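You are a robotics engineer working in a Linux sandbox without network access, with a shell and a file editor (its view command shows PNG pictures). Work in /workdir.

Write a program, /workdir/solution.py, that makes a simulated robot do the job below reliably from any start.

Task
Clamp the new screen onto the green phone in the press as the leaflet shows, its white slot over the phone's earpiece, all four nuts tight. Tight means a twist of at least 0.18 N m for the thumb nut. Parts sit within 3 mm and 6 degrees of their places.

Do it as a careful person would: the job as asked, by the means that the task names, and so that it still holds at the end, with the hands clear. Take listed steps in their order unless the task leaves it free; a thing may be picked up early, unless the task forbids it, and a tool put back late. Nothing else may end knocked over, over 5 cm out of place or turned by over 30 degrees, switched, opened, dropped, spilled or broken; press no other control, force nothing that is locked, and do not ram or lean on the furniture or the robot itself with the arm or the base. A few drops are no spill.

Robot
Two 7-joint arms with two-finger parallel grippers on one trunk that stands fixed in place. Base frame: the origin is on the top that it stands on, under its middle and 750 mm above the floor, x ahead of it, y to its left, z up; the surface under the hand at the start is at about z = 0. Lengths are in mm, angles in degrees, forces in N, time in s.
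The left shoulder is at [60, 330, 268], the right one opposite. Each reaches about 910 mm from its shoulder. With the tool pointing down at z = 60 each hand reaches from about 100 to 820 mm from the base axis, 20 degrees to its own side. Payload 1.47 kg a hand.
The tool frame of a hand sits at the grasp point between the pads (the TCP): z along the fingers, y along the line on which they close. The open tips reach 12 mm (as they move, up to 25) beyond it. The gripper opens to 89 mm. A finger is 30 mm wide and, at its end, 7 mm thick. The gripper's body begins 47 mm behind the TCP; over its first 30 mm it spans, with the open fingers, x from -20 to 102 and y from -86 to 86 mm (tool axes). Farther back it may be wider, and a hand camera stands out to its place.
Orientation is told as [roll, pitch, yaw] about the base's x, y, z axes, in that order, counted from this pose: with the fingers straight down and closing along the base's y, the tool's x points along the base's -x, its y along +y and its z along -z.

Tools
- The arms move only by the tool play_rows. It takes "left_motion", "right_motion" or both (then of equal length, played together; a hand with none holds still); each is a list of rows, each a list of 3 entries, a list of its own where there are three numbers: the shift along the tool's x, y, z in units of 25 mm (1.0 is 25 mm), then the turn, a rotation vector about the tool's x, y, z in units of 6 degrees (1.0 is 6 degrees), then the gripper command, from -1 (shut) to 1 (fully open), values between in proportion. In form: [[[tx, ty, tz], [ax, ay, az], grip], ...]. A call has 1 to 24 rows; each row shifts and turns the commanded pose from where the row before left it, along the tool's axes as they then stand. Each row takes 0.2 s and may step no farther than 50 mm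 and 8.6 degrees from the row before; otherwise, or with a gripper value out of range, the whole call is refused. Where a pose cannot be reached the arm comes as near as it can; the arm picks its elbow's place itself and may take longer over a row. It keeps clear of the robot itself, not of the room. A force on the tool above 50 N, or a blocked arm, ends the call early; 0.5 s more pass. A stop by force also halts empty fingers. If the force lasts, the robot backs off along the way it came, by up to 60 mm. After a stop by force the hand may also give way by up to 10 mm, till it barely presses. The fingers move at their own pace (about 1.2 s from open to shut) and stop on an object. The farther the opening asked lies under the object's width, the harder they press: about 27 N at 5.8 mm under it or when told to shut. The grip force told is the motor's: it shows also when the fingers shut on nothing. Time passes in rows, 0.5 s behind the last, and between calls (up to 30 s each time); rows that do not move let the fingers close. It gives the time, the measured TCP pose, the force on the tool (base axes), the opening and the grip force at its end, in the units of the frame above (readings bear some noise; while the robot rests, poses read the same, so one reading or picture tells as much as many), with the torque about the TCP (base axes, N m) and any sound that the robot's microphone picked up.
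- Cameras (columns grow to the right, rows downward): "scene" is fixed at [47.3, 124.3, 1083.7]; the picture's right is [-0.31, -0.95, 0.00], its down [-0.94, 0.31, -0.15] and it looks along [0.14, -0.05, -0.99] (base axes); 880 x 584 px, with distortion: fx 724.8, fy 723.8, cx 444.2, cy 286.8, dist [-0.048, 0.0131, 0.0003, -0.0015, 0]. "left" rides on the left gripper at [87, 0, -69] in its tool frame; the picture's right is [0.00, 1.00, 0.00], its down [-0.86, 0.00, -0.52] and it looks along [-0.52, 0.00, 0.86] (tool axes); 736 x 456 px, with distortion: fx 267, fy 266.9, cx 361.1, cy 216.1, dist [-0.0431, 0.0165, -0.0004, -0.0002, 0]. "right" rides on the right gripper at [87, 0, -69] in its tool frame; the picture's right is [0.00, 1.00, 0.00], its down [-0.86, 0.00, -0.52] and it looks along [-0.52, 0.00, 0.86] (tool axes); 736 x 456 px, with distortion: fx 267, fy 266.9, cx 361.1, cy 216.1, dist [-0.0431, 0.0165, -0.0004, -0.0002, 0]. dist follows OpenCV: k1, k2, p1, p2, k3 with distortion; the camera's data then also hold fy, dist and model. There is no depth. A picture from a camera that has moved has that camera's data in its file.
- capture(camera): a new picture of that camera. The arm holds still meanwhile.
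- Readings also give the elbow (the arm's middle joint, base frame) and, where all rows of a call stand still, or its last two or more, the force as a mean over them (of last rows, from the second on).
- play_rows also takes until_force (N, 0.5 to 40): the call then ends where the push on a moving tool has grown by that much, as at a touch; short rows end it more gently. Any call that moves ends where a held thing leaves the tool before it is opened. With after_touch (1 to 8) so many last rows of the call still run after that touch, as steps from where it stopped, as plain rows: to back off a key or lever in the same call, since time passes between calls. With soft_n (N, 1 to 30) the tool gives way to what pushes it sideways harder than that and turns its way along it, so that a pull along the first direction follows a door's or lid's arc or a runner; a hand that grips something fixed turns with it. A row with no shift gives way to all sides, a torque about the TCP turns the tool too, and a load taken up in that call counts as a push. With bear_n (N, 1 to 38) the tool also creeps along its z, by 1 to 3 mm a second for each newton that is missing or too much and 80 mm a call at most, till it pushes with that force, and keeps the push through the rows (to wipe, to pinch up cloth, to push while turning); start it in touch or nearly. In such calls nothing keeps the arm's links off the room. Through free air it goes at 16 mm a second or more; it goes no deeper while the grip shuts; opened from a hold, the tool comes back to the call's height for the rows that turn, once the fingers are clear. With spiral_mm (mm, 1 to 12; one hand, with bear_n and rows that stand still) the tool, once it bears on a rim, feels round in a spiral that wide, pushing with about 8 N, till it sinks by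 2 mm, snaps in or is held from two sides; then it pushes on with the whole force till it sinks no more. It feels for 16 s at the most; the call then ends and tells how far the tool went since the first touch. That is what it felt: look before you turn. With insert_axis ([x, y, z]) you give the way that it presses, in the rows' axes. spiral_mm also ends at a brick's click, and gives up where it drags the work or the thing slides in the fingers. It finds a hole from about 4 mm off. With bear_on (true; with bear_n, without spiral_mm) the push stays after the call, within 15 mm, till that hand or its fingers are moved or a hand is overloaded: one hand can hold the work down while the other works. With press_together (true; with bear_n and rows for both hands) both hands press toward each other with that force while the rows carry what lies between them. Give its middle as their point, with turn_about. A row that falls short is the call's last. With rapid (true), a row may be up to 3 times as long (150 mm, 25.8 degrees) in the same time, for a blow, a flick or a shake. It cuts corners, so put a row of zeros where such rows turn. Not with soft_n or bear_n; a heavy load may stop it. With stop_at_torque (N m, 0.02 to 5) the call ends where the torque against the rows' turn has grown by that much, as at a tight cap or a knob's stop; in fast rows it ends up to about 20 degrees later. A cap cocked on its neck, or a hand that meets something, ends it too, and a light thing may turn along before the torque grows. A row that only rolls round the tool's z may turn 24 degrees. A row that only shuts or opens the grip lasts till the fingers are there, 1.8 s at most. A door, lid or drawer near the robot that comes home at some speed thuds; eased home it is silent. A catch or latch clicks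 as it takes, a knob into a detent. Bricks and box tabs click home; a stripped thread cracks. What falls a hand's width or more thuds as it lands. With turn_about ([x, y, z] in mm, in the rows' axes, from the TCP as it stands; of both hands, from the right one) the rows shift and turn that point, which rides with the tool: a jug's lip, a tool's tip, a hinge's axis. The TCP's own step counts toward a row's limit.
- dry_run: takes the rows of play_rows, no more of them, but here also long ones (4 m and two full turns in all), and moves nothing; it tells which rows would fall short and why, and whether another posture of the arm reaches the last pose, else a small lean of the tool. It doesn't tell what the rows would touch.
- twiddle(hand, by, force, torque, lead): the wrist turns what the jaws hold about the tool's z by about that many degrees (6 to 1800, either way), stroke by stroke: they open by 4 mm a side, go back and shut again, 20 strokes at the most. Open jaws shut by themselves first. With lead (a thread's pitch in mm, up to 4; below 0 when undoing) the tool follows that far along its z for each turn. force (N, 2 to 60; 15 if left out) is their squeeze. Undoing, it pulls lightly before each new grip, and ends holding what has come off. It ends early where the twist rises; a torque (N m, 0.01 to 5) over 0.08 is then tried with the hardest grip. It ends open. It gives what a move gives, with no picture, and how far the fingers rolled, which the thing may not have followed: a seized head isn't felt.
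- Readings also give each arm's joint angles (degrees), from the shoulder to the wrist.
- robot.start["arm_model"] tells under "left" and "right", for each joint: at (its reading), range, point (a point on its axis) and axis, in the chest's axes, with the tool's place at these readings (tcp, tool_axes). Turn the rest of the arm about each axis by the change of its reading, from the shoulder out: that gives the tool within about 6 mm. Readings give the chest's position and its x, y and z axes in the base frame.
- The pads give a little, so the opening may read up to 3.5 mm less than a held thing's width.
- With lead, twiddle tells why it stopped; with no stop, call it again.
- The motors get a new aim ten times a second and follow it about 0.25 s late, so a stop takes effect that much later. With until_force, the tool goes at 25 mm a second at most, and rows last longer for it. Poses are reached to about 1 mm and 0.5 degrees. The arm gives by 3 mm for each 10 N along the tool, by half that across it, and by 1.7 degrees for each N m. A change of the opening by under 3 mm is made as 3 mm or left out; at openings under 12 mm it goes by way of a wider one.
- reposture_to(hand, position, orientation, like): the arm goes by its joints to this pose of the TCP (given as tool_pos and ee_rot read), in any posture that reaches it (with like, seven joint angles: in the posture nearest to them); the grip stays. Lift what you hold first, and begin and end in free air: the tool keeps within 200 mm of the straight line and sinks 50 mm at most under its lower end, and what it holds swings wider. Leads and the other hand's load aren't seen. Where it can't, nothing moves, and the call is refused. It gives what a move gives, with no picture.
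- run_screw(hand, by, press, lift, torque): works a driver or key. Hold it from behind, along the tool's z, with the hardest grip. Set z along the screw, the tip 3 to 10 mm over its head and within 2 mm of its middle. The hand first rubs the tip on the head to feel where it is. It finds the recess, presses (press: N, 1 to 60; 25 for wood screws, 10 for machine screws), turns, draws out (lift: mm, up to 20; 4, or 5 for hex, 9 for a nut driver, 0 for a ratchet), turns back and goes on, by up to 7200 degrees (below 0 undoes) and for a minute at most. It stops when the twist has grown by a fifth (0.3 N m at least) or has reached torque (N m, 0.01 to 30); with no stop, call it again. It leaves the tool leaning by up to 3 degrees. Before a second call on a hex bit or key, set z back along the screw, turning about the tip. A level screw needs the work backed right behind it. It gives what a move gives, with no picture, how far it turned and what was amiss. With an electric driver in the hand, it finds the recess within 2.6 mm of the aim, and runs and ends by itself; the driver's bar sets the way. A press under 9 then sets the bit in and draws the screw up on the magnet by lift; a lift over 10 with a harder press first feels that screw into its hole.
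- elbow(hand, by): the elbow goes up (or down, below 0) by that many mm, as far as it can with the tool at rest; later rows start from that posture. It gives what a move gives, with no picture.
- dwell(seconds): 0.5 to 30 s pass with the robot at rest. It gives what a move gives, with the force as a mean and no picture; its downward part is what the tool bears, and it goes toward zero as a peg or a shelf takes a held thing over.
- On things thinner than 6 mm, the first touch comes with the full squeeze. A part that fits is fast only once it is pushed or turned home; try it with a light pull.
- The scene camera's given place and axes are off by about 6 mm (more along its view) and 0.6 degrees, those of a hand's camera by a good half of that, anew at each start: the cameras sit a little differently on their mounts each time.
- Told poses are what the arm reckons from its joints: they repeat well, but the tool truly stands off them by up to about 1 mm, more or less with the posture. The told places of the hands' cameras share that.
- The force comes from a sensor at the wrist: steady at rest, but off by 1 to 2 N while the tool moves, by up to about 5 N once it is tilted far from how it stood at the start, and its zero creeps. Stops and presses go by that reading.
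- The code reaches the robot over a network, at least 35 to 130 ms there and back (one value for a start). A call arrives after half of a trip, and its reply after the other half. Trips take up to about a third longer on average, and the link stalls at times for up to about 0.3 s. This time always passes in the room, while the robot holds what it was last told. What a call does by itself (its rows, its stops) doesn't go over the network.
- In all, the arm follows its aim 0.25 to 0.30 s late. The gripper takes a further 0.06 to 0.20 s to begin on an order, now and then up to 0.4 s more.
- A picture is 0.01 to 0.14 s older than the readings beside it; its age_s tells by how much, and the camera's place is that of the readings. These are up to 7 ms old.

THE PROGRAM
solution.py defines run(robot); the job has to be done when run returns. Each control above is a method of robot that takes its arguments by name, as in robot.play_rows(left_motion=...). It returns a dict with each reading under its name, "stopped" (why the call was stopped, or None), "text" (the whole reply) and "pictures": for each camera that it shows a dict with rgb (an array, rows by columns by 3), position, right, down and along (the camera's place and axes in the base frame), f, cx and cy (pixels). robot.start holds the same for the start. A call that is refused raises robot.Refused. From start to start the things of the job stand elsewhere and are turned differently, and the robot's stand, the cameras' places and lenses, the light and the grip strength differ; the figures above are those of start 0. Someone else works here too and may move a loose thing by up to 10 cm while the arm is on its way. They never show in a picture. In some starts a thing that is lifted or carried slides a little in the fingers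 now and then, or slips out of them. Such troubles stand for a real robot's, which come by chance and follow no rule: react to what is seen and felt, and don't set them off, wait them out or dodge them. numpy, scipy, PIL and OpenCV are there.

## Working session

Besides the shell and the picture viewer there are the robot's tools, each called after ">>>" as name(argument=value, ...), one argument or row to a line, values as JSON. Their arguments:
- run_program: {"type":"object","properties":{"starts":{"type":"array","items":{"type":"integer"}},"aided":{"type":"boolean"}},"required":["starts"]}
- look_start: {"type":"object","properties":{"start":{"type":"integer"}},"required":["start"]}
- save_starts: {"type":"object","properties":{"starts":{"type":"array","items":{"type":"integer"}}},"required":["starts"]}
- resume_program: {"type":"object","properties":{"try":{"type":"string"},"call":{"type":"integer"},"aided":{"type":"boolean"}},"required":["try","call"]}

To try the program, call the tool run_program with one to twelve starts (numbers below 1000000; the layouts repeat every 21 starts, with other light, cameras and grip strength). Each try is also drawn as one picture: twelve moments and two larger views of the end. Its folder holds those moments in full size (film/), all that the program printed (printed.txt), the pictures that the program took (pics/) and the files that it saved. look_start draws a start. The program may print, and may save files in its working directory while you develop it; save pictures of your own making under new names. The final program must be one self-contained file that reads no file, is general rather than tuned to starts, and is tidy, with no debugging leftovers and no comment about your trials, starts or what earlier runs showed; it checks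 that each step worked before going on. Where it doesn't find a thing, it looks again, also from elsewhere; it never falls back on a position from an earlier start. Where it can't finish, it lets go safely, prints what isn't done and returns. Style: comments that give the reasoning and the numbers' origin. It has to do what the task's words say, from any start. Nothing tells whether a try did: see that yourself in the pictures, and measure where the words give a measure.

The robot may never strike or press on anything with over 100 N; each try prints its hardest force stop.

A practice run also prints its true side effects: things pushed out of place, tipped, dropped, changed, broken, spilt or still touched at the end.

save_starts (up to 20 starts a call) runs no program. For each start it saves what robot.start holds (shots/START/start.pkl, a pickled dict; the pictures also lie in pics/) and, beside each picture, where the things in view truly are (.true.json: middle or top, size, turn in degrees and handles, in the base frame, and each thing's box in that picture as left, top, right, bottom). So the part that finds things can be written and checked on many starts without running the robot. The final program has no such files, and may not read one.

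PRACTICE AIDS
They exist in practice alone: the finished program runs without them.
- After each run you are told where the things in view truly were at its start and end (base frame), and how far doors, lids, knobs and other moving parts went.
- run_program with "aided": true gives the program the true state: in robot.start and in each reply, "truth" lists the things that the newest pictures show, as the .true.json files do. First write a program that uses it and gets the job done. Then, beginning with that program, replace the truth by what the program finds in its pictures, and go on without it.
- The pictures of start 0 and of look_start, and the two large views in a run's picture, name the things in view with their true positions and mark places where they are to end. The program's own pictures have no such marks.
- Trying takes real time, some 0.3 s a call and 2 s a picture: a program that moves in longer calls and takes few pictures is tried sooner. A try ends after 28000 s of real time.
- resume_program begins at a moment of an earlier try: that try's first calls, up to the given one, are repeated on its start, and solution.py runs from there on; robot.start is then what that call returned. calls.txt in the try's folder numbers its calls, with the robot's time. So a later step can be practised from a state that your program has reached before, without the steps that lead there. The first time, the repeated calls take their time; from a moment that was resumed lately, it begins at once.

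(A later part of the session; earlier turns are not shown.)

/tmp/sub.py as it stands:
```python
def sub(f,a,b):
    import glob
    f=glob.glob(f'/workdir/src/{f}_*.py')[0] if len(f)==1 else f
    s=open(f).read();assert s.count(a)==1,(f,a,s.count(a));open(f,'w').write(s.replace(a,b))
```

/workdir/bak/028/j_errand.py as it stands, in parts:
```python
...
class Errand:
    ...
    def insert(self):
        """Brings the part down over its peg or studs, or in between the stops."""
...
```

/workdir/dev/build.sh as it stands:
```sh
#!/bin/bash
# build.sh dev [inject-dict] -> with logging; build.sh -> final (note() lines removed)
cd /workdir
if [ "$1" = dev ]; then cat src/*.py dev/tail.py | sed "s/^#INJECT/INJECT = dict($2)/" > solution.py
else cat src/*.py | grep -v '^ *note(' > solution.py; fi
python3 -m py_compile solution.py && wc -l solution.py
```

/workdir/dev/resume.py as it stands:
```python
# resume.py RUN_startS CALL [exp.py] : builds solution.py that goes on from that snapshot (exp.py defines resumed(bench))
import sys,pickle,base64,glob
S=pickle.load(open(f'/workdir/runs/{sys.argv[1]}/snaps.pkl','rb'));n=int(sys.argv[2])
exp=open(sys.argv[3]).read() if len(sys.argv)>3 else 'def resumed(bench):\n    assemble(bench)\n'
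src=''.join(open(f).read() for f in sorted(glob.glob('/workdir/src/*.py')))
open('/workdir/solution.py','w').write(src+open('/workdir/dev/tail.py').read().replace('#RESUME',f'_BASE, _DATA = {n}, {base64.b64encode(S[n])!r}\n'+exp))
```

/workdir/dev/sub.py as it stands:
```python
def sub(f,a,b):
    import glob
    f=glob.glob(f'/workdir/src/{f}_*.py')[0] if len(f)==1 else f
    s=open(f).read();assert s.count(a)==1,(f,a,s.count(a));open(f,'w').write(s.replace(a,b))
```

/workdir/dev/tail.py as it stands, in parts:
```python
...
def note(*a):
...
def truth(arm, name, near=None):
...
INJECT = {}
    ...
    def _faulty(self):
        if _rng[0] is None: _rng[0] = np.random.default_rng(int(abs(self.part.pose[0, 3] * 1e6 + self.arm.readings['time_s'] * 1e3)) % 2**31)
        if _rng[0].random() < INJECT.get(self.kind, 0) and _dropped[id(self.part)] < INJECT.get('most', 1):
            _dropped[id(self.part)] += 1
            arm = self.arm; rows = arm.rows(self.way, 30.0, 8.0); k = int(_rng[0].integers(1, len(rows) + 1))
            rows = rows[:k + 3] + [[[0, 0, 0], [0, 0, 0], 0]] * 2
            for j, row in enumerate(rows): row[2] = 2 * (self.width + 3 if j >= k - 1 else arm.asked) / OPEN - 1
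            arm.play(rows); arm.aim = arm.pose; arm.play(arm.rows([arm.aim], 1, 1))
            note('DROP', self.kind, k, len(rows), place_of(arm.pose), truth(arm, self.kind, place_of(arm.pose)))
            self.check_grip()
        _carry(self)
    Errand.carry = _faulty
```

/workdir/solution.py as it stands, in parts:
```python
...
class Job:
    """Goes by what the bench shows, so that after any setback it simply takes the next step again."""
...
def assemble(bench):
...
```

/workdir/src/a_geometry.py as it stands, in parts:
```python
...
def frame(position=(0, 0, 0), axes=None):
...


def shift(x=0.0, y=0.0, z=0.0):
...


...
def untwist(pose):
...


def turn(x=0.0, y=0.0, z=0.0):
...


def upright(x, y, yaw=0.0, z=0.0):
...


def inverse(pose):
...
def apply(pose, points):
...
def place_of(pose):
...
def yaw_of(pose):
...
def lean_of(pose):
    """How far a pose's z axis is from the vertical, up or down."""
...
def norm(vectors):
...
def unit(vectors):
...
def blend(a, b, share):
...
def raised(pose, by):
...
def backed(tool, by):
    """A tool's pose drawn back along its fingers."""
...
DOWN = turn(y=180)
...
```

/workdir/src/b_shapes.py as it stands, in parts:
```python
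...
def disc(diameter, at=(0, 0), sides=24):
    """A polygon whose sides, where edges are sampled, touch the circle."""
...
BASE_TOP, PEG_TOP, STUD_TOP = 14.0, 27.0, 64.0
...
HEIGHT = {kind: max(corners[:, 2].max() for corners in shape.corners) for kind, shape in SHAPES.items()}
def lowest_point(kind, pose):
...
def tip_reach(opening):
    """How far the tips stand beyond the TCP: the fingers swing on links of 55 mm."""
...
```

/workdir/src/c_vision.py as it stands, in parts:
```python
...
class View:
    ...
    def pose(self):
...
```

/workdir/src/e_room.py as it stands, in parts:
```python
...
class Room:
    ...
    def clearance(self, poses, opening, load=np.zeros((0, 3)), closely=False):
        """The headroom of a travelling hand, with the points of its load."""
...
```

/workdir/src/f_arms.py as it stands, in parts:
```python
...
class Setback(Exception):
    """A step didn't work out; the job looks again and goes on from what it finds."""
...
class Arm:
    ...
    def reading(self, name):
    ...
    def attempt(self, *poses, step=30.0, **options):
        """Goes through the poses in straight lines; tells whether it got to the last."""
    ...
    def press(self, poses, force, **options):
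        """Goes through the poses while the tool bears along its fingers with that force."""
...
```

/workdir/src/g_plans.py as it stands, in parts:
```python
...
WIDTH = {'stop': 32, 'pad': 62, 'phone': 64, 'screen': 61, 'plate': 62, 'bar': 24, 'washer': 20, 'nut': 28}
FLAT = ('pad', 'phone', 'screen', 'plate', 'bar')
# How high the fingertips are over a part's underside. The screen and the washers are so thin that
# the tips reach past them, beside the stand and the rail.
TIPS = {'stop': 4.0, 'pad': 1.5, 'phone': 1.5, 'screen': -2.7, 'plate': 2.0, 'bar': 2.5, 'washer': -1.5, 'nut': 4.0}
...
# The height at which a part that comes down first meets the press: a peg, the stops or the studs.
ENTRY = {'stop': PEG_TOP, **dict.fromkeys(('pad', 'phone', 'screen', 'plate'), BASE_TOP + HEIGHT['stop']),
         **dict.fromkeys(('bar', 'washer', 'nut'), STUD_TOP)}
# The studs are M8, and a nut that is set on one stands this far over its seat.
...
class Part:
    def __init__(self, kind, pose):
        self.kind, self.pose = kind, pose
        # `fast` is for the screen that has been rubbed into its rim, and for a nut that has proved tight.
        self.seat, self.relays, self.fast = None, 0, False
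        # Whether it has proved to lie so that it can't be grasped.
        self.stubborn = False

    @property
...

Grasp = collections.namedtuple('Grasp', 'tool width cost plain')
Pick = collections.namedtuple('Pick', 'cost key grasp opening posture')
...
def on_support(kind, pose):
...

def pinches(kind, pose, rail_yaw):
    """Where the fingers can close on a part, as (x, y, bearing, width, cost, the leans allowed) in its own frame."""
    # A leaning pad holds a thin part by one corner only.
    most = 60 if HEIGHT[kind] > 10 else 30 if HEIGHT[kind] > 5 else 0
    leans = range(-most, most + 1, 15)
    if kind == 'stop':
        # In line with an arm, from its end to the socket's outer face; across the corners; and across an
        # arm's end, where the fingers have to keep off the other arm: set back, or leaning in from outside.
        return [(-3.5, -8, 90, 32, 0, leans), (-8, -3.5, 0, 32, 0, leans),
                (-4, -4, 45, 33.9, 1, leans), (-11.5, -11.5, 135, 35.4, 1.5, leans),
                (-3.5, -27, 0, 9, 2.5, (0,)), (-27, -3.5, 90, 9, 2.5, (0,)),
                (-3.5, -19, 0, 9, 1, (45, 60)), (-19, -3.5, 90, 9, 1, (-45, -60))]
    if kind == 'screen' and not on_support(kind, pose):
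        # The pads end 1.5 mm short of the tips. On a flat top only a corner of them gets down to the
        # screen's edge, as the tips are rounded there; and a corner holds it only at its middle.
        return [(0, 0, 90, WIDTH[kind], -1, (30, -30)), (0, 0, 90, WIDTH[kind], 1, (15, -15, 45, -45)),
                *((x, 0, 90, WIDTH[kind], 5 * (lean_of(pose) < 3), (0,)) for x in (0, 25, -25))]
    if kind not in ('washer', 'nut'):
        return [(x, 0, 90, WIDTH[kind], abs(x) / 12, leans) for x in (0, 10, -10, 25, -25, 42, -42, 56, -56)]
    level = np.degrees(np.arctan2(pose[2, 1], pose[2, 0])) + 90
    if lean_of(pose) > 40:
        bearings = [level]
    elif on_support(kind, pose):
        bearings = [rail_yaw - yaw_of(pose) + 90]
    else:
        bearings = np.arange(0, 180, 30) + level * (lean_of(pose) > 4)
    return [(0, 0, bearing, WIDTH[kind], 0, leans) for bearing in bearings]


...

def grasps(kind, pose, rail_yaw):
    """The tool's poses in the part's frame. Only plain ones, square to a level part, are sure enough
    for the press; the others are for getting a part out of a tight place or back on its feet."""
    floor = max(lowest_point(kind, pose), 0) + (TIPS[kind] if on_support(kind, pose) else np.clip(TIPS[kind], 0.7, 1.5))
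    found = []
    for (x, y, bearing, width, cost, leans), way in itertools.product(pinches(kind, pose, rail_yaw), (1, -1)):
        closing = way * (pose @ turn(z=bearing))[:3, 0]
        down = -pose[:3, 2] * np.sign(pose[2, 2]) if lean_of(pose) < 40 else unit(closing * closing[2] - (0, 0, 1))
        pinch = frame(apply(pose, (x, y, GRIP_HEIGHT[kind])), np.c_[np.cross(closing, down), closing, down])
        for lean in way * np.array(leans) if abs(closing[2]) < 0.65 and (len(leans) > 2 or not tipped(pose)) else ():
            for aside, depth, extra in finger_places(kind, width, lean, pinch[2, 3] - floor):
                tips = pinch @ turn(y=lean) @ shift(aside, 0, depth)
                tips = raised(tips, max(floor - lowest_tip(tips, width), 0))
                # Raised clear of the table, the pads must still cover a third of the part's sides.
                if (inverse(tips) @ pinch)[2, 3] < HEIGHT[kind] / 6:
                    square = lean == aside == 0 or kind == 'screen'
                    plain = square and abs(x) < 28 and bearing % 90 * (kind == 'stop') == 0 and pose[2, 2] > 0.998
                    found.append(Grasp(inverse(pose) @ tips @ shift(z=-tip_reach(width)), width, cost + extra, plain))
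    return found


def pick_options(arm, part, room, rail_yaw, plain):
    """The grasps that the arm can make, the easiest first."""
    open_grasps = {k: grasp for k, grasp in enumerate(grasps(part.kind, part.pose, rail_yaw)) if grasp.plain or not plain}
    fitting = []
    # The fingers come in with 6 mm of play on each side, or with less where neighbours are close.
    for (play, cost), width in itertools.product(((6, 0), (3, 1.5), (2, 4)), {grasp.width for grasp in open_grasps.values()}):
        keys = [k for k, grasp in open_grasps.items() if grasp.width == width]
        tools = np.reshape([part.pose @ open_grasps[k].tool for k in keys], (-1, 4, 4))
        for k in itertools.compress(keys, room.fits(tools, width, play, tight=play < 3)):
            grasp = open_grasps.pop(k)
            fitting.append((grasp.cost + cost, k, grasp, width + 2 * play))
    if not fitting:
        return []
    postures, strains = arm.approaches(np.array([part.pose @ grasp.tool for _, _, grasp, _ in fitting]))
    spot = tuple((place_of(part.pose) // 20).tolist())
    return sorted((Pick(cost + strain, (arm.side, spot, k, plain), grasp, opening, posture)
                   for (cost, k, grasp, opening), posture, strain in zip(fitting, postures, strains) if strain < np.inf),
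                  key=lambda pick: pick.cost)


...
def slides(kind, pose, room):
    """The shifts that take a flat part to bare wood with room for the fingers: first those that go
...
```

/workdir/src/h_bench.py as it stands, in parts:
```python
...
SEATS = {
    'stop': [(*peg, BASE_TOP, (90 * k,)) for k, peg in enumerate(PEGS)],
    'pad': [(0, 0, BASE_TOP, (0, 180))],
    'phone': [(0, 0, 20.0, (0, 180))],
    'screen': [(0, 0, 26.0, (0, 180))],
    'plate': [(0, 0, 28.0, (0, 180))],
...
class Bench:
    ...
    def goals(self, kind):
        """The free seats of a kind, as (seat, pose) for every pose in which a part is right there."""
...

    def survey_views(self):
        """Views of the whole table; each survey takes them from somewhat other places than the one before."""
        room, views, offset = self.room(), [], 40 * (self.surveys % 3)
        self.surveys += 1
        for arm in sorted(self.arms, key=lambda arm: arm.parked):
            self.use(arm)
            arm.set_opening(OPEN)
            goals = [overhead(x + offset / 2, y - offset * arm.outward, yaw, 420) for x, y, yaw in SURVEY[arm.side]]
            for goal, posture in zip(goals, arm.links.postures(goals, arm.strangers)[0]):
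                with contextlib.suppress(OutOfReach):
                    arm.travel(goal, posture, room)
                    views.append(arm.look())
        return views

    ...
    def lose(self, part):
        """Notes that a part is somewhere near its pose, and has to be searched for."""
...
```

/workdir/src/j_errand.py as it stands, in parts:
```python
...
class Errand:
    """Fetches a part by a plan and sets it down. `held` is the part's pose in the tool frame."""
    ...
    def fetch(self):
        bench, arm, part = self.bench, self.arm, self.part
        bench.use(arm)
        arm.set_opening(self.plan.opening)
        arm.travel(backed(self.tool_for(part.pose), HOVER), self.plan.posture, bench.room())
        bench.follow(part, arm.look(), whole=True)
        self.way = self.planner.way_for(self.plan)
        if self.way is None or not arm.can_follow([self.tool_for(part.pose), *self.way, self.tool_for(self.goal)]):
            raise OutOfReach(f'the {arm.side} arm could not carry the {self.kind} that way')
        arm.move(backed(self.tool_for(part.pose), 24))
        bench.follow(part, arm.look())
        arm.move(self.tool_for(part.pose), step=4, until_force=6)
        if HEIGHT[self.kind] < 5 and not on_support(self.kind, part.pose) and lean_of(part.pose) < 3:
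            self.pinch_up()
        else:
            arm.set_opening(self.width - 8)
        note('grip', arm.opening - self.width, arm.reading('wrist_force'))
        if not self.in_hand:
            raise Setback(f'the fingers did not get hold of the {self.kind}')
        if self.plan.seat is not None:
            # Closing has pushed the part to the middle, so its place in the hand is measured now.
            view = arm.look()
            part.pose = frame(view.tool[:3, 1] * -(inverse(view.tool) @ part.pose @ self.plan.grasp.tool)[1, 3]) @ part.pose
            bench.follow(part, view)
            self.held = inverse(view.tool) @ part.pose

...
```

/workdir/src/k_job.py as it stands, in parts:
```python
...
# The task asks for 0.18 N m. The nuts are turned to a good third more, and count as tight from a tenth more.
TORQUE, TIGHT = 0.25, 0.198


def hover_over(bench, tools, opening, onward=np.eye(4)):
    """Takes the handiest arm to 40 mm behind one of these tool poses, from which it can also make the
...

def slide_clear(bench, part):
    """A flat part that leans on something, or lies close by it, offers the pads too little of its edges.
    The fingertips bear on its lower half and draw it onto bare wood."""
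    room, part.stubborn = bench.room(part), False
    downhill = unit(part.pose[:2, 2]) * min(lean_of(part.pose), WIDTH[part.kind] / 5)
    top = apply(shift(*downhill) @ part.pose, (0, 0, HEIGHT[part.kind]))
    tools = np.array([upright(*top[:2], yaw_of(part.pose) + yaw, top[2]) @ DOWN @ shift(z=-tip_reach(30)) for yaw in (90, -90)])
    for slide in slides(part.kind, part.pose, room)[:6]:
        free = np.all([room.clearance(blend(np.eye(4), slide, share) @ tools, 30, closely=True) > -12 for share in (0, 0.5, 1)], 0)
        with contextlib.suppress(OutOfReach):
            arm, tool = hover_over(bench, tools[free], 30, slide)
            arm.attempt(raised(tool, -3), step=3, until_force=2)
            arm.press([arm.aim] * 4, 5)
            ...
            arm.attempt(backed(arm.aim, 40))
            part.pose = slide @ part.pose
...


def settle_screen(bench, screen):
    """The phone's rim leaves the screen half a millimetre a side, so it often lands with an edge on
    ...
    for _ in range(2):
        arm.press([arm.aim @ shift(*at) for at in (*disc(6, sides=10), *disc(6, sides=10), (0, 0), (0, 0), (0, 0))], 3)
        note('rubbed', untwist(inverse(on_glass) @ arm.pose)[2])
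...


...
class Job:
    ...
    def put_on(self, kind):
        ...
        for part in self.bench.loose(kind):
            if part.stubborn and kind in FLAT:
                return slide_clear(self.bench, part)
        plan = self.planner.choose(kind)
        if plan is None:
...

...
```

```bash
cd /workdir; cat > /tmp/ed.py <<'E'
import sys;sys.path.insert(0,'dev')
from sub import sub
sub('g',"""FLAT = ('pad', 'phone', 'screen', 'plate', 'bar')
""","""# The parts that are stacked between the stops, and all that are flat enough to be slid.
STACK = ('pad', 'phone', 'screen', 'plate')
FLAT = (*STACK, 'bar')
""")
sub('g',"""ENTRY = {'stop': PEG_TOP, **dict.fromkeys(('pad', 'phone', 'screen', 'plate'), BASE_TOP + HEIGHT['stop']),
         **dict.fromkeys(('bar', 'washer', 'nut'), STUD_TOP)}""","""ENTRY = {'stop': PEG_TOP, **dict.fromkeys(STACK, BASE_TOP + HEIGHT['stop']), **dict.fromkeys(('bar', 'washer', 'nut'), STUD_TOP)}""")
sub('g',"""        self.seat, self.relays, self.fast = None, 0, False
        # Whether it has proved to lie so that it can't be grasped.
        self.stubborn = False
""","""        self.seat, self.fast = None, False
        # How often it was laid down and pushed, and whether it has proved to lie so that it can't be grasped.
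        self.relays, self.pushes, self.stubborn = 0, 0, False
""")
sub('g',"'tool width cost plain')","'tool width cost plain bearing')")
sub('g',"def pinches(kind, pose, rail_yaw):","def pinches(kind, pose, rail_yaw, past):")
sub('g',"    if kind == 'screen' and not on_support(kind, pose):","    if kind == 'screen' and not past:")
sub('g','''def grasps(kind, pose, rail_yaw):
    """The tool's poses in the part's frame. Only plain ones, square to a level part, are sure enough
    for the press; the others are for getting a part out of a tight place or back on its feet."""
    floor = max(lowest_point(kind, pose), 0) + (TIPS[kind] if on_support(kind, pose) else np.clip(TIPS[kind], 0.7, 1.5))
    found = []
    for (x, y, bearing, width, cost, leans), way in itertools.product(pinches(kind, pose, rail_yaw), (1, -1)):
        closing = way * (pose @ turn(z=bearing))[:3, 0]
''','''def grasps(kind, pose, rail_yaw, past):
    """The tool's poses in the part's frame, with the tips reaching past a thin part or not. Only plain ones, square to a
    level part, are sure enough for the press; the others are for getting a part out of a tight place or back on its feet."""
    floor = max(lowest_point(kind, pose), 0) + (TIPS[kind] if past else np.clip(TIPS[kind], 0.7, 1.5))
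    bearing = TIPS[kind] < 0 and not past and lean_of(pose) < 3
    found = []
    for (x, y, yaw, width, cost, leans), way in itertools.product(pinches(kind, pose, rail_yaw, past), (1, -1)):
        closing = way * (pose @ turn(z=yaw))[:3, 0]
''')
sub('g',"abs(x) < 28 and bearing % 90","abs(x) < 28 and yaw % 90")
sub('g',"width, cost + extra, plain))","width, cost + extra, plain, bearing))")
sub('g',"as (x, y, bearing, width, cost, the leans allowed)","as (x, y, yaw, width, cost, the leans allowed)")
sub('g',"""        bearings = [level]
    elif on_support(kind, pose):
        bearings = [rail_yaw - yaw_of(pose) + 90]
    else:
        bearings = np.arange(0, 180, 30) + level * (lean_of(pose) > 4)
    return [(0, 0, bearing, WIDTH[kind], 0, leans) for bearing in bearings]""","""        yaws = [level]
    elif on_support(kind, pose):
        yaws = [rail_yaw - yaw_of(pose) + 90]
    else:
        yaws = np.arange(0, 180, 30) + level * (lean_of(pose) > 4)
    return [(0, 0, yaw, WIDTH[kind], 0, leans) for yaw in yaws]""")
sub('g',"""    open_grasps = {k: grasp for k, grasp in enumerate(grasps(part.kind, part.pose, rail_yaw)) if grasp.plain or not plain}
""","""    # A thin part that has fallen on something may have room under its edges, as on its stand.
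    depths = {on_support(part.kind, part.pose), TIPS[part.kind] < 0 and lowest_point(part.kind, part.pose) > 3}
    offered = [grasp for past in depths for grasp in grasps(part.kind, part.pose, rail_yaw, past)]
    open_grasps = {k: grasp for k, grasp in enumerate(offered) if grasp.plain or not plain}
""")
sub('j',"        if HEIGHT[self.kind] < 5 and not on_support(self.kind, part.pose) and lean_of(part.pose) < 3:","        if self.plan.grasp.bearing:")
sub('h','''    def survey_views(self):''','''    def goal_under(self, part):
        """The goal that a part of the stack lies askew over, on the stops and between the studs; or None."""
        for _, goal in self.goals(part.kind) if part.kind in STACK else ():
            x, y, _, *tilt, yaw = untwist(inverse(goal) @ part.pose)
            if abs(x) < 45 and abs(y) < 17 and part.pose[2, 3] < ENTRY[part.kind] + 5 and norm(tilt) < 20 and abs(yaw) < 20:
                return goal
        return None

    def survey_views(self):''')
s=open('src/k_job.py').read()
a,b=s.index('def slide_clear'),s.index('def settle_screen')
s=s[:a]+'''def drag(bench, part, spot, motion, then=()):
    """The fingertips bear on a flat part, at a spot in its own frame, and draw it through a level motion and then
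    through some small shifts. It follows only roughly, and has to be looked for."""
    room, top = bench.room(part), apply(part.pose, (*spot, HEIGHT[part.kind]))
    tools = np.array([upright(*top[:2], yaw_of(part.pose) + yaw, top[2]) @ DOWN @ shift(z=-tip_reach(30)) for yaw in (90, -90)])
    ways = np.array([[blend(tool, motion @ tool, share) for share in (0, 0.5, 1)] for tool in tools])
    arm, tool = hover_over(bench, tools[[room.clearance(way, 30, closely=True).min() > -12 for way in ways]], 30, motion)
    arm.attempt(raised(tool, -3), step=3, until_force=2)
    arm.press([arm.aim] * 4, 5)
    note('DRAG', part.kind, spot, place_of(motion @ tool) - place_of(tool), yaw_of(motion), untwist(inverse(tool) @ arm.pose)[2], truth(arm, part.kind))
    arm.press([blend(arm.aim, motion @ arm.aim, share) for share in np.linspace(0, 1, 24)], 5)
    if then:
        arm.press([arm.aim @ shift(*at) for at in then], 3)
    note('dragged', place_of(arm.pose), arm.reading('wrist_force'), truth(arm, part.kind), truth(arm, 'screen'))
    arm.attempt(backed(arm.aim, 40))
    part.pose = motion @ part.pose
    bench.lose(part)


def slide_clear(bench, part):
    """A flat part that leans on something, or lies close by it, offers the pads too little of its edges.
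    It is drawn onto bare wood by its lower half."""
    downhill = -unit(part.pose[2, :2]) * min(lean_of(part.pose), WIDTH[part.kind] / 5)
    for slide in slides(part.kind, part.pose, bench.room(part))[:6]:
        with contextlib.suppress(OutOfReach):
            return drag(bench, part, downhill, slide)
    raise Setback(f'the {part.kind} can be neither grasped nor slid clear')


def push_home(bench, part, goal):
    """Draws a part that lies askew on the stops over its seat, where it drops in. The fingertips take the end
    that is farther off, but stay within the stops, so as not to tip it up."""
    part.pushes += 1
    level = upright(*place_of(part.pose)[:2], yaw_of(part.pose), goal[2, 3])
    end = max(((x, 0, 0) for x in (28, -28)), key=lambda end: norm(apply(goal, end) - apply(level, end)) + apply(part.pose, end)[2])
    spot = apply(inverse(level) @ goal, end)[0], 0
    # The part lags behind the fingers by a tenth to a quarter.
    drag(bench, part, spot, blend(level, goal, 1.2) @ inverse(level), RUB)


'''+s[b:]
open('src/k_job.py','w').write(s)
sub('k','''TORQUE, TIGHT = 0.25, 0.198
''','''TORQUE, TIGHT = 0.25, 0.198
# Two small circles and back to their middle.
RUB = (*disc(6, sides=10), *disc(6, sides=10), (0, 0), (0, 0), (0, 0))
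''')
sub('k',"for at in (*disc(6, sides=10), *disc(6, sides=10), (0, 0), (0, 0), (0, 0))], 3)","for at in RUB], 3)")
sub('k','''            if part.stubborn and kind in FLAT:
                return slide_clear(self.bench, part)
''','''            stubborn, part.stubborn, goal = part.stubborn, False, self.bench.goal_under(part)
            # The pads can hardly get at the screen's edges while it lies on the phone.
            if goal is not None and (stubborn or kind == 'screen' and part.pushes % 5 < 4):
                return push_home(self.bench, part, goal)
            if stubborn and kind in FLAT:
                return slide_clear(self.bench, part)
''')
E
python3 /tmp/ed.py; grep -n 'grasps(' src/*.py dev/t11.py; grep -n 'SNAP' runs/041_start240/notes.txt | sed -n 14,18p; grep -c . dev/e_scr.py
```

```text
src/g_plans.py:110:def grasps(kind, pose, rail_yaw, past):
src/g_plans.py:136:    offered = [grasp for past in depths for grasp in grasps(part.kind, part.pose, rail_yaw, past)]
126:252 SNAP 249
134:265 SNAP 262
137:272 SNAP 269
139:272 SNAP 269
142:278 SNAP 275
28
```

```bash
cd /workdir; cat > dev/e_to.py <<'E'
def resumed(bench):
    keep=Job.undone
    Job.undone=lambda self:(u for u in keep(self) if u[0] in('stop','pad','phone','screen','plate'))
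    for p in bench.parts+bench.lost: vars(p).setdefault('pushes',0)
    assemble(bench)
E
python3 dev/resume.py 041_start240 262 dev/e_to.py; python3 -m py_compile solution.py; sed -n 255,266p runs/041_start240/calls.txt | cut -c1-150; cat dev/sum.sh dev/nt.sh
```

```text
255 426.2 s capture
256 428.2 s play_rows
257 429.5 s play_rows
258 429.6 s capture
259 433.9 s play_rows
260 434.9 s play_rows
261 436.2 s play_rows
262 437.4 s play_rows
263 439.1 s play_rows
264 440.9 s reposture_to
265 441.0 s capture
266 444.2 s reposture_to
#!/bin/bash
# sum.sh RUN [n] : setbacks and last lines of each try of that run
for d in /workdir/runs/$1_start${3:-*}; do echo "== $(basename $d) $(tail -1 $d/calls.txt | cut -d' ' -f1-3) $(tail -1 $d/notes.txt) refused $(grep -c REFUSED $d/notes.txt) $(grep -o 'DONE\|GAVE UP' $d/notes.txt)"
awk '/ PLAN /{p=$3" "substr($4,1,1)} /SETBACK|LAY DOWN|SOUND|Error|REFOUND|50 N|blocked/{print "  ["p"] "$0}' $d/notes.txt | sed 's/SETBACK //; s/hand did not get where it should//; s/stopped in row//; s/; the commanded.*//; s/(left hand)//; s/(right hand)//' | cut -c1-125 | head -${2:-14}; done
#!/bin/bash
# nt.sh RUN from to : notes in that range of calls
awk -v a=$2 -v b=$3 '$1>=a && $1<=b' /workdir/runs/$1/notes.txt | grep -v '^    \|STOP play_rows . (.* it sank' | sed 's/stopped in row.*//; s/ 0\.00 0\.00 0\.00//' | cut -c1-140
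```

>>> resume_program(
  try="041_start240",
  call=262,
)

```text
start 240: the program ran to its end; ended at 532 s after 53 calls; force stops 0; side effects: none; picture: runs/042_start240/film.png
truly, at the start (base frame, mm): press base middle [344.0, 258.0, 32.0], turned -91.0 degrees; corner stop middle [196.0, 163.0, 10.0], turned -136.0 degrees; corner stop middle [450.0, 246.0, 10.0], turned -70.0 degrees; corner stop middle [159.0, 299.0, 10.0], turned -76.0 degrees; corner stop middle [230.0, 226.0, 10.0], turned 7.0 degrees; silicone pad middle [506.0, -65.0, 3.0], turned -131.0 degrees; screenless phone middle [189.0, 500.0, 4.0], turned 115.0 degrees; new screen middle [354.0, 480.0, 13.0], turned -90.0 degrees; press plate middle [515.0, 549.0, 5.0], turned 157.0 degrees; clamp bar middle [422.0, 130.0, 6.0], turned -87.0 degrees; clamp bar middle [325.0, 62.0, 6.0], turned -87.0 degrees; thick washer middle [245.0, 3.0, 12.0], turned -87.0 degrees; thick washer middle [292.0, 3.0, 12.0], turned -90.0 degrees; thick washer middle [342.0, 3.0, 12.0], turned -90.0 degrees; thick washer middle [392.0, 3.0, 12.0], turned -90.0 degrees; thumb nut middle [222.0, -97.0, 8.0], turned -82.0 degrees
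truly, at the end (base frame, mm): press base middle [344.0, 258.0, 32.0], turned -91.0 degrees; corner stop middle [310.0, 191.0, 24.0], turned 178.0 degrees; corner stop middle [378.0, 324.0, 24.0], turned 1.0 degrees; corner stop middle [313.0, 326.0, 24.0], turned 89.0 degrees; corner stop middle [375.0, 190.0, 24.0], turned -92.0 degrees; silicone pad middle [345.0, 257.0, 17.0], turned -91.0 degrees; screenless phone middle [345.0, 257.0, 24.0], turned -91.0 degrees; press plate middle [344.0, 257.0, 33.0], turned 89.0 degrees; clamp bar middle [422.0, 130.0, 6.0], turned -87.0 degrees; clamp bar middle [325.0, 62.0, 6.0], turned -87.0 degrees; thick washer middle [245.0, 3.0, 12.0], turned -87.0 degrees; thick washer middle [292.0, 3.0, 12.0], turned -90.0 degrees; thick washer middle [342.0, 3.0, 12.0], turned -90.0 degrees; thick washer middle [392.0, 3.0, 12.0], turned -90.0 degrees; thumb nut middle [96.0, 41.0, 8.0], turned 138.0 degrees; thumb nut middle [222.0, -97.0, 8.0], turned -82.0 degrees
The screen is clamped on the phone, and all four nuts are tight.
```

```bash
cd /workdir; dev/nt.sh 042_start240 0 400; python3 dev/resume.py 041_start232 215 dev/e_to.py
```

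```text
262 SNAP 262
269 sightings [0.69 359 271 32 8.5] [0.00 345 258 26 0.00]
269 REFOUND screen [359 271 32] 8.5 None 0.69 []
269 SNAP 269
274 DRAG screen [-14.3 0] [-15.3 -16.0 0.00] 0.15 -1.9 []
276 dragged [343 269 54] [0.10 1.0 2.7] [] []
277 SNAP 277
285 sightings [0.86 345 257 26 0.00] [0.79 345 258 28 0.00]
285 REFOUND screen [345 257 26] 0.00 0 0.86 []
285 SNAP 285
290 touch -0.74
291 rubbed -1.2
292 rubbed -1.4
294 press [-0.19 0.29 0.14] -0.20 0.80
294 settled [0.44 0.14 0.75 -0.02 0.15 -0.17] 1.0 4.2
294 SNAP 294
294 PLAN plate left [517 549 0.00] 0 0.99 0.00 0.00 [-26 26 -0.01 120 0.02 34 132]
298 follow [0.56 -0.74 -0.35] 0.98 0.00
301 follow [0.87 0.20 0.16] 0.89 0
303 grip 0.00 [0.20 -0.10 -0.10]
304 follow [-0.44 -0.54 -0.20] 0.95 0
307 held [-0.41 0.11 -0.26 -0.11 0.26 -0.04] 0.68
307 press [0.36 -0.16 0.10] -0.11 0.73
309 held [-0.34 0.06 -0.23 -0.10 0.31 0.01] 0.73
309 press [-0.14 -0.13 -0.11] -0.15 0.68
311 down [-0.48 -0.09 0.21] [-1.1 -0.10 1.9] False
314 press [-0.36 0.18 -0.01] -0.35 0.80
314 placed [-0.67 0.11 -0.33 0.00 0.02 -0.08] 0.84
315 DONE
```

>>> resume_program(
  try="041_start232",
  call=215,
)

```text
start 232: the program ran to its end; ended at 489 s after 118 calls; force stops 0; side effects: none; picture: runs/043_start232/film.png
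truly, at the start (base frame, mm): press base middle [345.0, 363.0, 32.0], turned 140.0 degrees; corner stop middle [435.0, 65.0, 10.0], turned -86.0 degrees; corner stop middle [303.0, 169.0, 10.0], turned -65.0 degrees; corner stop middle [181.0, 451.0, 10.0], turned 180.0 degrees; corner stop middle [174.0, 385.0, 10.0], turned -38.0 degrees; silicone pad middle [462.0, 165.0, 3.0], turned -88.0 degrees; screenless phone middle [159.0, 569.0, 4.0], turned -176.0 degrees; new screen middle [354.0, 580.0, 13.0], turned -90.0 degrees; press plate middle [440.0, 581.0, 5.0], turned -111.0 degrees; clamp bar middle [337.0, 225.0, 6.0], turned -90.0 degrees; clamp bar middle [68.0, 203.0, 6.0], turned -108.0 degrees; thick washer middle [242.0, 103.0, 12.0], turned -90.0 degrees; thick washer middle [306.0, 103.0, 12.0], turned -92.0 degrees; thick washer middle [342.0, 103.0, 12.0], turned -90.0 degrees; thick washer middle [392.0, 103.0, 12.0], turned -90.0 degrees; thumb nut middle [82.0, 62.0, 8.0], turned 100.0 degrees
truly, at the end (base frame, mm): press base middle [345.0, 363.0, 32.0], turned 140.0 degrees; corner stop middle [418.0, 344.0, 24.0], turned -40.0 degrees; corner stop middle [376.0, 295.0, 24.0], turned -131.0 degrees; corner stop middle [272.0, 381.0, 24.0], turned 141.0 degrees; corner stop middle [314.0, 431.0, 24.0], turned 51.0 degrees; silicone pad middle [344.0, 363.0, 17.0], turned -40.0 degrees; screenless phone middle [346.0, 363.0, 24.0], turned -40.0 degrees; press plate middle [346.0, 362.0, 33.0], turned 140.0 degrees; clamp bar middle [337.0, 225.0, 6.0], turned -90.0 degrees; clamp bar middle [68.0, 203.0, 6.0], turned -108.0 degrees; thick washer middle [242.0, 103.0, 12.0], turned -90.0 degrees; thick washer middle [306.0, 103.0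, 12.0], turned -92.0 degrees; thick washer middle [342.0, 103.0, 12.0], turned -90.0 degrees; thick washer middle [392.0, 103.0, 12.0], turned -90.0 degrees; thumb nut middle [82.0, 62.0, 8.0], turned 100.0 degrees; thumb nut middle [377.0, -67.0, 8.0], turned 98.0 degrees
The screen is clamped on the phone, and all four nuts are tight.
```

```bash
cd /workdir; dev/nt.sh 043_start232 0 400; python3 dev/resume.py 041_start237 354 dev/e_to.py
```

```text
215 SNAP 215
222 sightings [0.76 336 384 48 14.3] [0.00 345 363 21 0.00]
222 REFOUND phone [336 384 48] 14.3 None 0.76 []
222 SNAP 222
222 PLAN phone left [336 384 48] None 3.7 14.3 0.00 [-14.2 -23 4.5 171 29 24 110]
225 follow [-0.37 -0.12 0.06] 0.91 2.9
228 follow [-0.19 0.04 -0.06] 0.89 0
230 grip 0.00 [0.30 0.20 0.90]
232 down [-0.18 0.68 0.14] [0.40 0.10 0.80] True
235 follow [0.00 0.48 0.14] 0.89 3.0
235 SNAP 235
235 PLAN phone left [268 562 0.00] 0 2.6 0.00 0.00 [-50 -2.4 1.8 161 0.22 21 42]
240 follow [-0.24 0.32 -0.01] 0.87 3.0
243 follow [0.28 0.12 0.01] 0.93 0
245 grip 0.00 [0.40 -0.20 0.50]
246 follow [-0.08 -0.29 0.01] 0.88 0
249 held [-0.10 -0.02 -0.21 -0.07 0.06 -0.05] 0.97
249 press [-0.47 -0.01 0.27] -1.4 0.78
251 held [-1.4 0.28 -1.2 0.06 0.52 0.08] 0.62
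251 press [0.83 0.17 0.00] -1.3 0.70
253 down [0.03 0.64 10.8] [0.50 0.10 -0.50] True
254 down [-0.04 0.54 5.3] [-0.10 0.30 1.5] True
255 down [-0.40 0.30 5.1] [0.10 0.50 1.4] True
258 press [1.0 0.21 -0.18] -0.16 0.69
258 placed [-0.52 0.34 1.7 0.19 -3.1 0.26] 0.74
258 follow [-2.0 -0.52 0.00] 0.57 2.6
258 SNAP 258
258 PLAN screen left [354 581 12.0] 0 1.0 0.00 0.00 [-40 7.6 -0.17 146 0.05 26 49]
261 follow [0.57 0.00 0.01] 0.90 3.1
264 follow [0.17 -0.11 -0.00] 0.77 0
266 grip -0.20 [0.70 0.20 0.50]
267 follow [-0.02 0.41 -0.16] 0.70 0
269 held [-0.47 -0.22 0.07 0.05 -0.36 0.24] 0.95
269 press [-0.42 -0.93 0.12] -0.43 0.78
271 held [-0.42 -0.15 0.15 0.09 -0.48 0.24] 0.87
271 press [-0.08 0.26 -0.00] -0.36 0.65
273 down [0.52 0.23 5.4] [0.10 0.10 1.9] False
276 press [0.00 0.42 -0.14] -0.23 0.81
276 placed [0.10 0.09 1.3 -0.05 -0.17 -0.53] 0.82
276 SNAP 276
281 touch -1.6
282 rubbed -0.55
283 rubbed -0.55
285 press [-0.45 -0.50 -0.05] -0.31 0.82
285 settled [0.31 0.90 1.0 -0.10 -0.55 -0.34] 0.99 2.4
285 SNAP 285
285 PLAN plate left [440 581 0.00] 0 1.1 0.00 0.00 [-33 18.5 -0.40 132 0.26 30 35]
289 follow [-0.36 0.04 0.10] 0.87 0.00
292 follow [0.11 -0.18 0.02] 0.83 0
294 grip 0.00 [0.90 -0.10 0.30]
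295 follow [0.23 -0.35 0.06] 0.91 0
298 held [-0.53 0.24 -0.15 0.11 3.4 -0.00] 0.44
298 press [-0.00 0.59 0.21] -1.1 0.68
300 held [-0.43 1.7 -0.45 5.4 2.9 -1.2] 0.55
301 LAY DOWN [426 502 2.5]
305 SETBACK the plate has slid in the fingers
305 SNAP 305
313 sightings [0.89 427 501 0.00 0.00] [0.00 345 362 26 0.00]
313 REFOUND plate [427 501 0.00] 0.00 None 0.89 []
313 SNAP 313
313 PLAN plate left [427 501 0.00] 0 0.80 0.00 0.00 [-25 11.6 0.00 143 0.00 26 6.1]
317 follow [0.30 0.08 0.04] 0.60 0.00
320 follow [-0.35 0.16 -0.00] 0.67 0
322 grip 0.00 [0.00 -0.10 0.70]
323 follow [-0.25 0.21 -0.10] 0.82 0
325 held [0.40 -0.07 -0.53 -0.04 -0.22 -0.07] 0.77
325 press [0.77 -0.12 -0.02] -1.0 0.69
327 held [0.44 -0.07 -0.56 0.25 -0.25 -0.04] 0.73
327 press [0.52 -0.11 -0.01] -0.74 0.55
329 down [-0.32 -0.07 0.32] [-0.20 -0.90 2.9] False
332 press [0.83 0.21 -0.18] -0.31 0.75
332 placed [0.19 0.08 -0.45 0.25 -0.05 -0.38] 0.91
333 DONE
```

>>> resume_program(
  try="041_start237",
  call=354,
)

```text
start 237: the program ran to its end; ended at 605 s after 50 calls; force stops 0; side effects: none; picture: runs/044_start237/film.png
truly, at the start (base frame, mm): press base middle [318.0, 65.0, 32.0], turned 77.0 degrees; corner stop middle [181.0, -242.0, 10.0], turned -141.0 degrees; corner stop middle [112.0, -156.0, 10.0], turned 151.0 degrees; corner stop middle [100.0, -2.0, 10.0], turned 146.0 degrees; corner stop middle [190.0, 66.0, 10.0], turned 38.0 degrees; silicone pad middle [464.0, -100.0, 3.0], turned -91.0 degrees; screenless phone middle [273.0, 271.0, 4.0], turned -92.0 degrees; new screen middle [354.0, 280.0, 13.0], turned -90.0 degrees; press plate middle [415.0, 422.0, 5.0], turned -3.0 degrees; clamp bar middle [346.0, -86.0, 6.0], turned -95.0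 degrees; clamp bar middle [327.0, -143.0, 6.0], turned -97.0 degrees; thick washer middle [242.0, -197.0, 12.0], turned -90.0 degrees; thick washer middle [292.0, -197.0, 12.0], turned -90.0 degrees; thick washer middle [342.0, -197.0, 12.0], turned -90.0 degrees; thick washer middle [392.0, -197.0, 12.0], turned -90.0 degrees; thumb nut middle [213.0, -107.0, 8.0], turned 81.0 degrees
truly, at the end (base frame, mm): press base middle [318.0, 65.0, 32.0], turned 77.0 degrees; corner stop middle [272.0, 6.0, 24.0], turned 168.0 degrees; corner stop middle [335.0, -8.0, 24.0], turned -104.0 degrees; corner stop middle [365.0, 123.0, 24.0], turned -12.0 degrees; corner stop middle [301.0, 138.0, 24.0], turned 77.0 degrees; silicone pad middle [319.0, 66.0, 17.0], turned -103.0 degrees; screenless phone middle [319.0, 65.0, 24.0], turned 77.0 degrees; new screen middle [319.0, 65.0, 27.0], turned 77.0 degrees; press plate middle [319.0, 66.0, 33.0], turned -103.0 degrees; clamp bar middle [346.0, -86.0, 6.0], turned -95.0 degrees; clamp bar middle [327.0, -143.0, 6.0], turned -97.0 degrees; thick washer middle [242.0, -197.0, 12.0], turned -90.0 degrees; thick washer middle [292.0, -197.0, 12.0], turned -90.0 degrees; thick washer middle [342.0, -197.0, 12.0], turned -90.0 degrees; thick washer middle [392.0, -197.0, 12.0], turned -90.0 degrees; thumb nut middle [213.0, -107.0, 8.0], turned 81.0 degrees
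The screen is clamped on the phone, and all four nuts are tight.
```

```bash
cd /workdir; dev/nt.sh 044_start237 0 500
```

```text
354 SNAP 354
361 sightings [0.72 324 71 32 4.9] [0.30 319 66 29 0.00]
361 REFOUND plate [324 71 32] 4.9 None 0.72 []
361 SNAP 361
361 PLAN plate right [324 71 32] None 3.0 13.7 15.0 [62 22 -3.0 117 -9.1 52 -11.7]
370 follow [-0.67 -0.57 0.02] 0.84 0.00
373 follow [-0.54 0.52 0.07] 0.76 0
375 grip -0.10 [0.90 0.00 0.80]
377 down [-0.66 -0.35 -0.66] [0.90 -0.20 -1.1] False
380 follow [-0.57 -1.7 -0.29] 0.95 0.00
380 SNAP 380
380 PLAN plate right [456 125 0.00] 0 1.9 0.00 0.00 [47 40 1.9 95 -1.7 45 -40]
385 follow [0.11 0.04 -0.10] 0.90 0.00
388 follow [-0.22 0.21 0.08] 0.87 0
390 grip -0.10 [0.70 0.60 0.80]
391 follow [0.16 0.08 0.13] 0.74 0
393 held [-0.20 -0.07 -0.45 0.08 0.13 -0.12] 0.69
393 press [0.02 -0.68 0.14] -0.29 0.83
395 held [-0.18 -0.06 -0.48 0.19 0.10 -0.12] 0.73
395 press [-0.36 0.33 -0.06] -0.13 0.83
397 down [0.47 -0.51 0.36] [0.20 0.50 2.1] False
400 press [0.30 -0.07 -0.02] 0.02 0.84
400 placed [0.73 -0.38 -0.30 0.08 -0.15 -0.28] 0.89
404 DONE
```

```bash
cd /workdir; python3 - <<'E'
import sys;sys.path.insert(0,'dev')
from sub import sub
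sub('dev/tail.py',"k = int(_rng[0].integers(1, len(rows) + 1))","k = int(_rng[0].integers(max(1, len(rows) + 1 - INJECT.get('late', 99)), len(rows) + 1))")
sub('dev/tail.py',"        if _rng[0].random() < INJECT.get(self.kind, 0) and","        if (self.plan.seat is not None or 'late' not in INJECT) and _rng[0].random() < INJECT.get(self.kind, 0) and")
sub('dev/tail.py',"    Errand.carry = _faulty","""    Errand.carry = _faulty
    if 'upto' in INJECT:
        _undone = Job.undone
        Job.undone = lambda self: (u for u in _undone(self) if list(SEATS).index(u[0]) <= INJECT['upto'])""")
E
cp -r src bak/044; dev/build.sh dev "screen=1,phone=1,plate=1,pad=1,most=2,late=7,upto=4"
```

```text
2612 solution.py
```

>>> run_program(
  starts=[252,256,260,265],
)

```text
start 252: the program ran to its end; ended at 1123 s after 645 calls; force stops 0; side effects: none; picture: runs/045_start252/film.png
truly, at the start (base frame, mm): press base middle [397.0, 226.0, 32.0], turned -5.0 degrees; corner stop middle [88.0, 110.0, 10.0], turned 123.0 degrees; corner stop middle [187.0, 290.0, 10.0], turned -121.0 degrees; corner stop middle [317.0, 479.0, 10.0], turned -166.0 degrees; corner stop middle [203.0, 222.0, 10.0], turned -112.0 degrees; silicone pad middle [440.0, 57.0, 3.0], turned -71.0 degrees; screenless phone middle [202.0, 449.0, 4.0], turned -115.0 degrees; new screen middle [354.0, 380.0, 13.0], turned -90.0 degrees; press plate middle [504.0, 427.0, 5.0], turned 178.0 degrees; clamp bar middle [287.0, 52.0, 6.0], turned 159.0 degrees; clamp bar middle [160.0, -99.0, 6.0], turned 131.0 degrees; thick washer middle [242.0, -97.0, 12.0], turned -90.0 degrees; thick washer middle [292.0, -97.0, 12.0], turned -90.0 degrees; thick washer middle [342.0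, -97.0, 12.0], turned -90.0 degrees; thick washer middle [392.0, -97.0, 12.0], turned -90.0 degrees; thumb nut middle [451.0, -81.0, 8.0], turned 16.0 degrees
truly, at the end (base frame, mm): press base middle [397.0, 226.0, 32.0], turned -5.0 degrees; corner stop middle [327.0, 199.0, 24.0], turned 175.0 degrees; corner stop middle [467.0, 253.0, 24.0], turned -5.0 degrees; corner stop middle [332.0, 263.0, 24.0], turned 85.0 degrees; corner stop middle [461.0, 188.0, 24.0], turned -95.0 degrees; silicone pad middle [397.0, 227.0, 17.0], turned 175.0 degrees; screenless phone middle [379.0, 301.0, 27.0], turned 176.0 degrees; new screen middle [357.0, 383.0, 13.0], turned -94.0 degrees; press plate middle [504.0, 427.0, 5.0], turned 178.0 degrees; clamp bar middle [287.0, 52.0, 6.0], turned 159.0 degrees; clamp bar middle [160.0, -99.0, 6.0], turned 131.0 degrees; thick washer middle [242.0, -97.0, 12.0], turned -90.0 degrees; thick washer middle [292.0, -97.0, 12.0], turned -90.0 degrees; thick washer middle [342.0, -97.0, 12.0], turned -90.0 degrees; thick washer middle [392.0, -97.0, 12.0], turned -90.0 degrees; thumb nut middle [451.0, -81.0, 8.0], turned 16.0 degrees
Not done (a phone is nowhere to be seen): 1 phone to put on, 1 screen to put on, 1 plate to put on

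start 256: the program ran to its end; ended at 651 s after 415 calls; force stops 0; side effects: none; picture: runs/045_start256/film.png
truly, at the start (base frame, mm): press base middle [368.0, 370.0, 32.0], turned -57.0 degrees; corner stop middle [68.0, 152.0, 10.0], turned 2.0 degrees; corner stop middle [212.0, 365.0, 10.0], turned -64.0 degrees; corner stop middle [187.0, 274.0, 10.0], turned 26.0 degrees; silicone pad middle [375.0, 156.0, 3.0], turned -8.0 degrees; screenless phone middle [229.0, 551.0, 4.0], turned 6.0 degrees; new screen middle [349.0, 575.0, 13.0], turned -92.0 degrees; press plate middle [469.0, 682.0, 5.0], turned 165.0 degrees; clamp bar middle [341.0, 226.0, 6.0], turned -91.0 degrees; clamp bar middle [143.0, 219.0, 6.0], turned -95.0 degrees; thick washer middle [242.0, 103.0, 12.0], turned -90.0 degrees; thick washer middle [292.0, 103.0, 12.0], turned -90.0 degrees; thick washer middle [342.0, 103.0, 12.0], turned -90.0 degrees; thick washer middle [381.0, 102.0, 12.0], turned -92.0 degrees; thumb nut middle [127.0, 46.0, 8.0], turned -105.0 degrees; thumb nut middle [562.0, 33.0, 8.0], turned -33.0 degrees
truly, at the end (base frame, mm): press base middle [368.0, 370.0, 32.0], turned -57.0 degrees; corner stop middle [378.0, 296.0, 24.0], turned -149.0 degrees; corner stop middle [359.0, 444.0, 24.0], turned 35.0 degrees; corner stop middle [304.0, 409.0, 24.0], turned 122.0 degrees; corner stop middle [432.0, 331.0, 24.0], turned -57.0 degrees; silicone pad middle [369.0, 370.0, 17.0], turned -58.0 degrees; screenless phone middle [369.0, 370.0, 24.0], turned -57.0 degrees; new screen middle [445.0, 411.0, 10.0], turned -54.0 degrees; press plate middle [469.0, 682.0, 5.0], turned 165.0 degrees; clamp bar middle [341.0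, 226.0, 6.0], turned -91.0 degrees; clamp bar middle [143.0, 219.0, 6.0], turned -95.0 degrees; thick washer middle [242.0, 103.0, 12.0], turned -90.0 degrees; thick washer middle [292.0, 103.0, 12.0], turned -90.0 degrees; thick washer middle [342.0, 103.0, 12.0], turned -90.0 degrees; thick washer middle [381.0, 102.0, 12.0], turned -92.0 degrees; thumb nut middle [127.0, 46.0, 8.0], turned -105.0 degrees
Not done (no hand can take the screen): 1 screen to put on, 1 plate to put on

start 260: the program ran to its end; ended at 592 s after 345 calls; force stops 0; side effects: none; picture: runs/045_start260/film.png
truly, at the start (base frame, mm): press base middle [353.0, 287.0, 32.0], turned 96.0 degrees; corner stop middle [195.0, 55.0, 10.0], turned 76.0 degrees; corner stop middle [264.0, 126.0, 10.0], turned -166.0 degrees; corner stop middle [260.0, 463.0, 10.0], turned 73.0 degrees; corner stop middle [181.0, 346.0, 10.0], turned 135.0 degrees; silicone pad middle [456.0, 55.0, 3.0], turned -83.0 degrees; screenless phone middle [210.0, 584.0, 4.0], turned 55.0 degrees; new screen middle [354.0, 480.0, 13.0], turned -90.0 degrees; press plate middle [453.0, 505.0, 5.0], turned -64.0 degrees; clamp bar middle [84.0, 213.0, 6.0], turned -108.0 degrees; thick washer middle [242.0, 3.0, 12.0], turned -90.0 degrees; thick washer middle [292.0, 3.0, 12.0], turned -90.0 degrees; thick washer middle [342.0, 3.0, 12.0], turned -90.0 degrees; thick washer middle [392.0, 3.0, 12.0], turned -90.0 degrees; thumb nut middle [333.0, -52.0, 8.0], turned 16.0 degrees; thumb nut middle [426.0, -72.0, 8.0], turned -95.0 degrees
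truly, at the end (base frame, mm): press base middle [353.0, 287.0, 32.0], turned 96.0 degrees; corner stop middle [392.0, 224.0, 24.0], turned -85.0 degrees; corner stop middle [327.0, 217.0, 24.0], turned -174.0 degrees; corner stop middle [378.0, 358.0, 24.0], turned 6.0 degrees; corner stop middle [313.0, 351.0, 24.0], turned 96.0 degrees; silicone pad middle [334.0, 275.0, 39.0], turned 98.0 degrees; new screen middle [354.0, 480.0, 13.0], turned -90.0 degrees; press plate middle [453.0, 505.0, 5.0], turned -64.0 degrees; clamp bar middle [125.0, 433.0, 6.0], turned -76.0 degrees; clamp bar middle [84.0, 213.0, 6.0], turned -108.0 degrees; thick washer middle [242.0, 3.0, 12.0], turned -90.0 degrees; thick washer middle [292.0, 3.0, 12.0], turned -90.0 degrees; thick washer middle [342.0, 3.0, 12.0], turned -90.0 degrees; thick washer middle [392.0, 3.0, 12.0], turned -90.0 degrees; thumb nut middle [333.0, -52.0, 8.0], turned 16.0 degrees; thumb nut middle [426.0, -72.0, 8.0], turned -95.0 degrees
Not done (no hand can take the pad): 1 pad to put on, 1 phone to put on, 1 screen to put on, 1 plate to put on

start 265: the program ran to its end; ended at 1146 s after 614 calls; force stops 0; side effects: none; picture: runs/045_start265/film.png
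truly, at the start (base frame, mm): press base middle [321.0, 293.0, 32.0], turned -81.0 degrees; corner stop middle [258.0, -74.0, 10.0], turned 63.0 degrees; corner stop middle [228.0, 445.0, 10.0], turned -2.0 degrees; corner stop middle [457.0, 413.0, 10.0], turned -111.0 degrees; corner stop middle [184.0, 135.0, 10.0], turned -12.0 degrees; silicone pad middle [465.0, 175.0, 3.0], turned -102.0 degrees; screenless phone middle [184.0, 583.0, 4.0], turned 22.0 degrees; new screen middle [354.0, 480.0, 13.0], turned -90.0 degrees; press plate middle [494.0, 604.0, 5.0], turned 80.0 degrees; clamp bar middle [153.0, 230.0, 6.0], turned -82.0 degrees; clamp bar middle [310.0, 96.0, 6.0], turned -67.0 degrees; thick washer middle [242.0, 3.0, 12.0], turned -90.0 degrees; thick washer middle [292.0, 3.0, 12.0], turned -90.0 degrees; thick washer middle [342.0, 3.0, 12.0], turned -90.0 degrees; thick washer middle [392.0, 3.0, 12.0], turned -90.0 degrees; thumb nut middle [50.0, 147.0, 8.0], turned -83.0 degrees
truly, at the end (base frame, mm): press base middle [321.0, 293.0, 32.0], turned -81.0 degrees; corner stop middle [300.0, 222.0, 24.0], turned -170.0 degrees; corner stop middle [278.0, 355.0, 24.0], turned 99.0 degrees; corner stop middle [342.0, 365.0, 24.0], turned 10.0 degrees; corner stop middle [364.0, 232.0, 24.0], turned -81.0 degrees; silicone pad middle [346.0, 288.0, 42.0], turned -86.0 degrees; screenless phone middle [184.0, 583.0, 4.0], turned 22.0 degrees; new screen middle [354.0, 480.0, 13.0], turned -90.0 degrees; press plate middle [494.0, 604.0, 5.0], turned 80.0 degrees; clamp bar middle [153.0, 230.0, 6.0], turned -82.0 degrees; clamp bar middle [310.0, 96.0, 6.0], turned -67.0 degrees; thick washer middle [242.0, 3.0, 12.0], turned -90.0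 degrees; thick washer middle [292.0, 3.0, 12.0], turned -90.0 degrees; thick washer middle [342.0, 3.0, 12.0], turned -90.0 degrees; thick washer middle [392.0, 3.0, 12.0], turned -90.0 degrees; thumb nut middle [50.0, 147.0, 8.0], turned -83.0 degrees
Not done (a pad is nowhere to be seen): 1 pad to put on, 1 phone to put on, 1 screen to put on, 1 plate to put on
```

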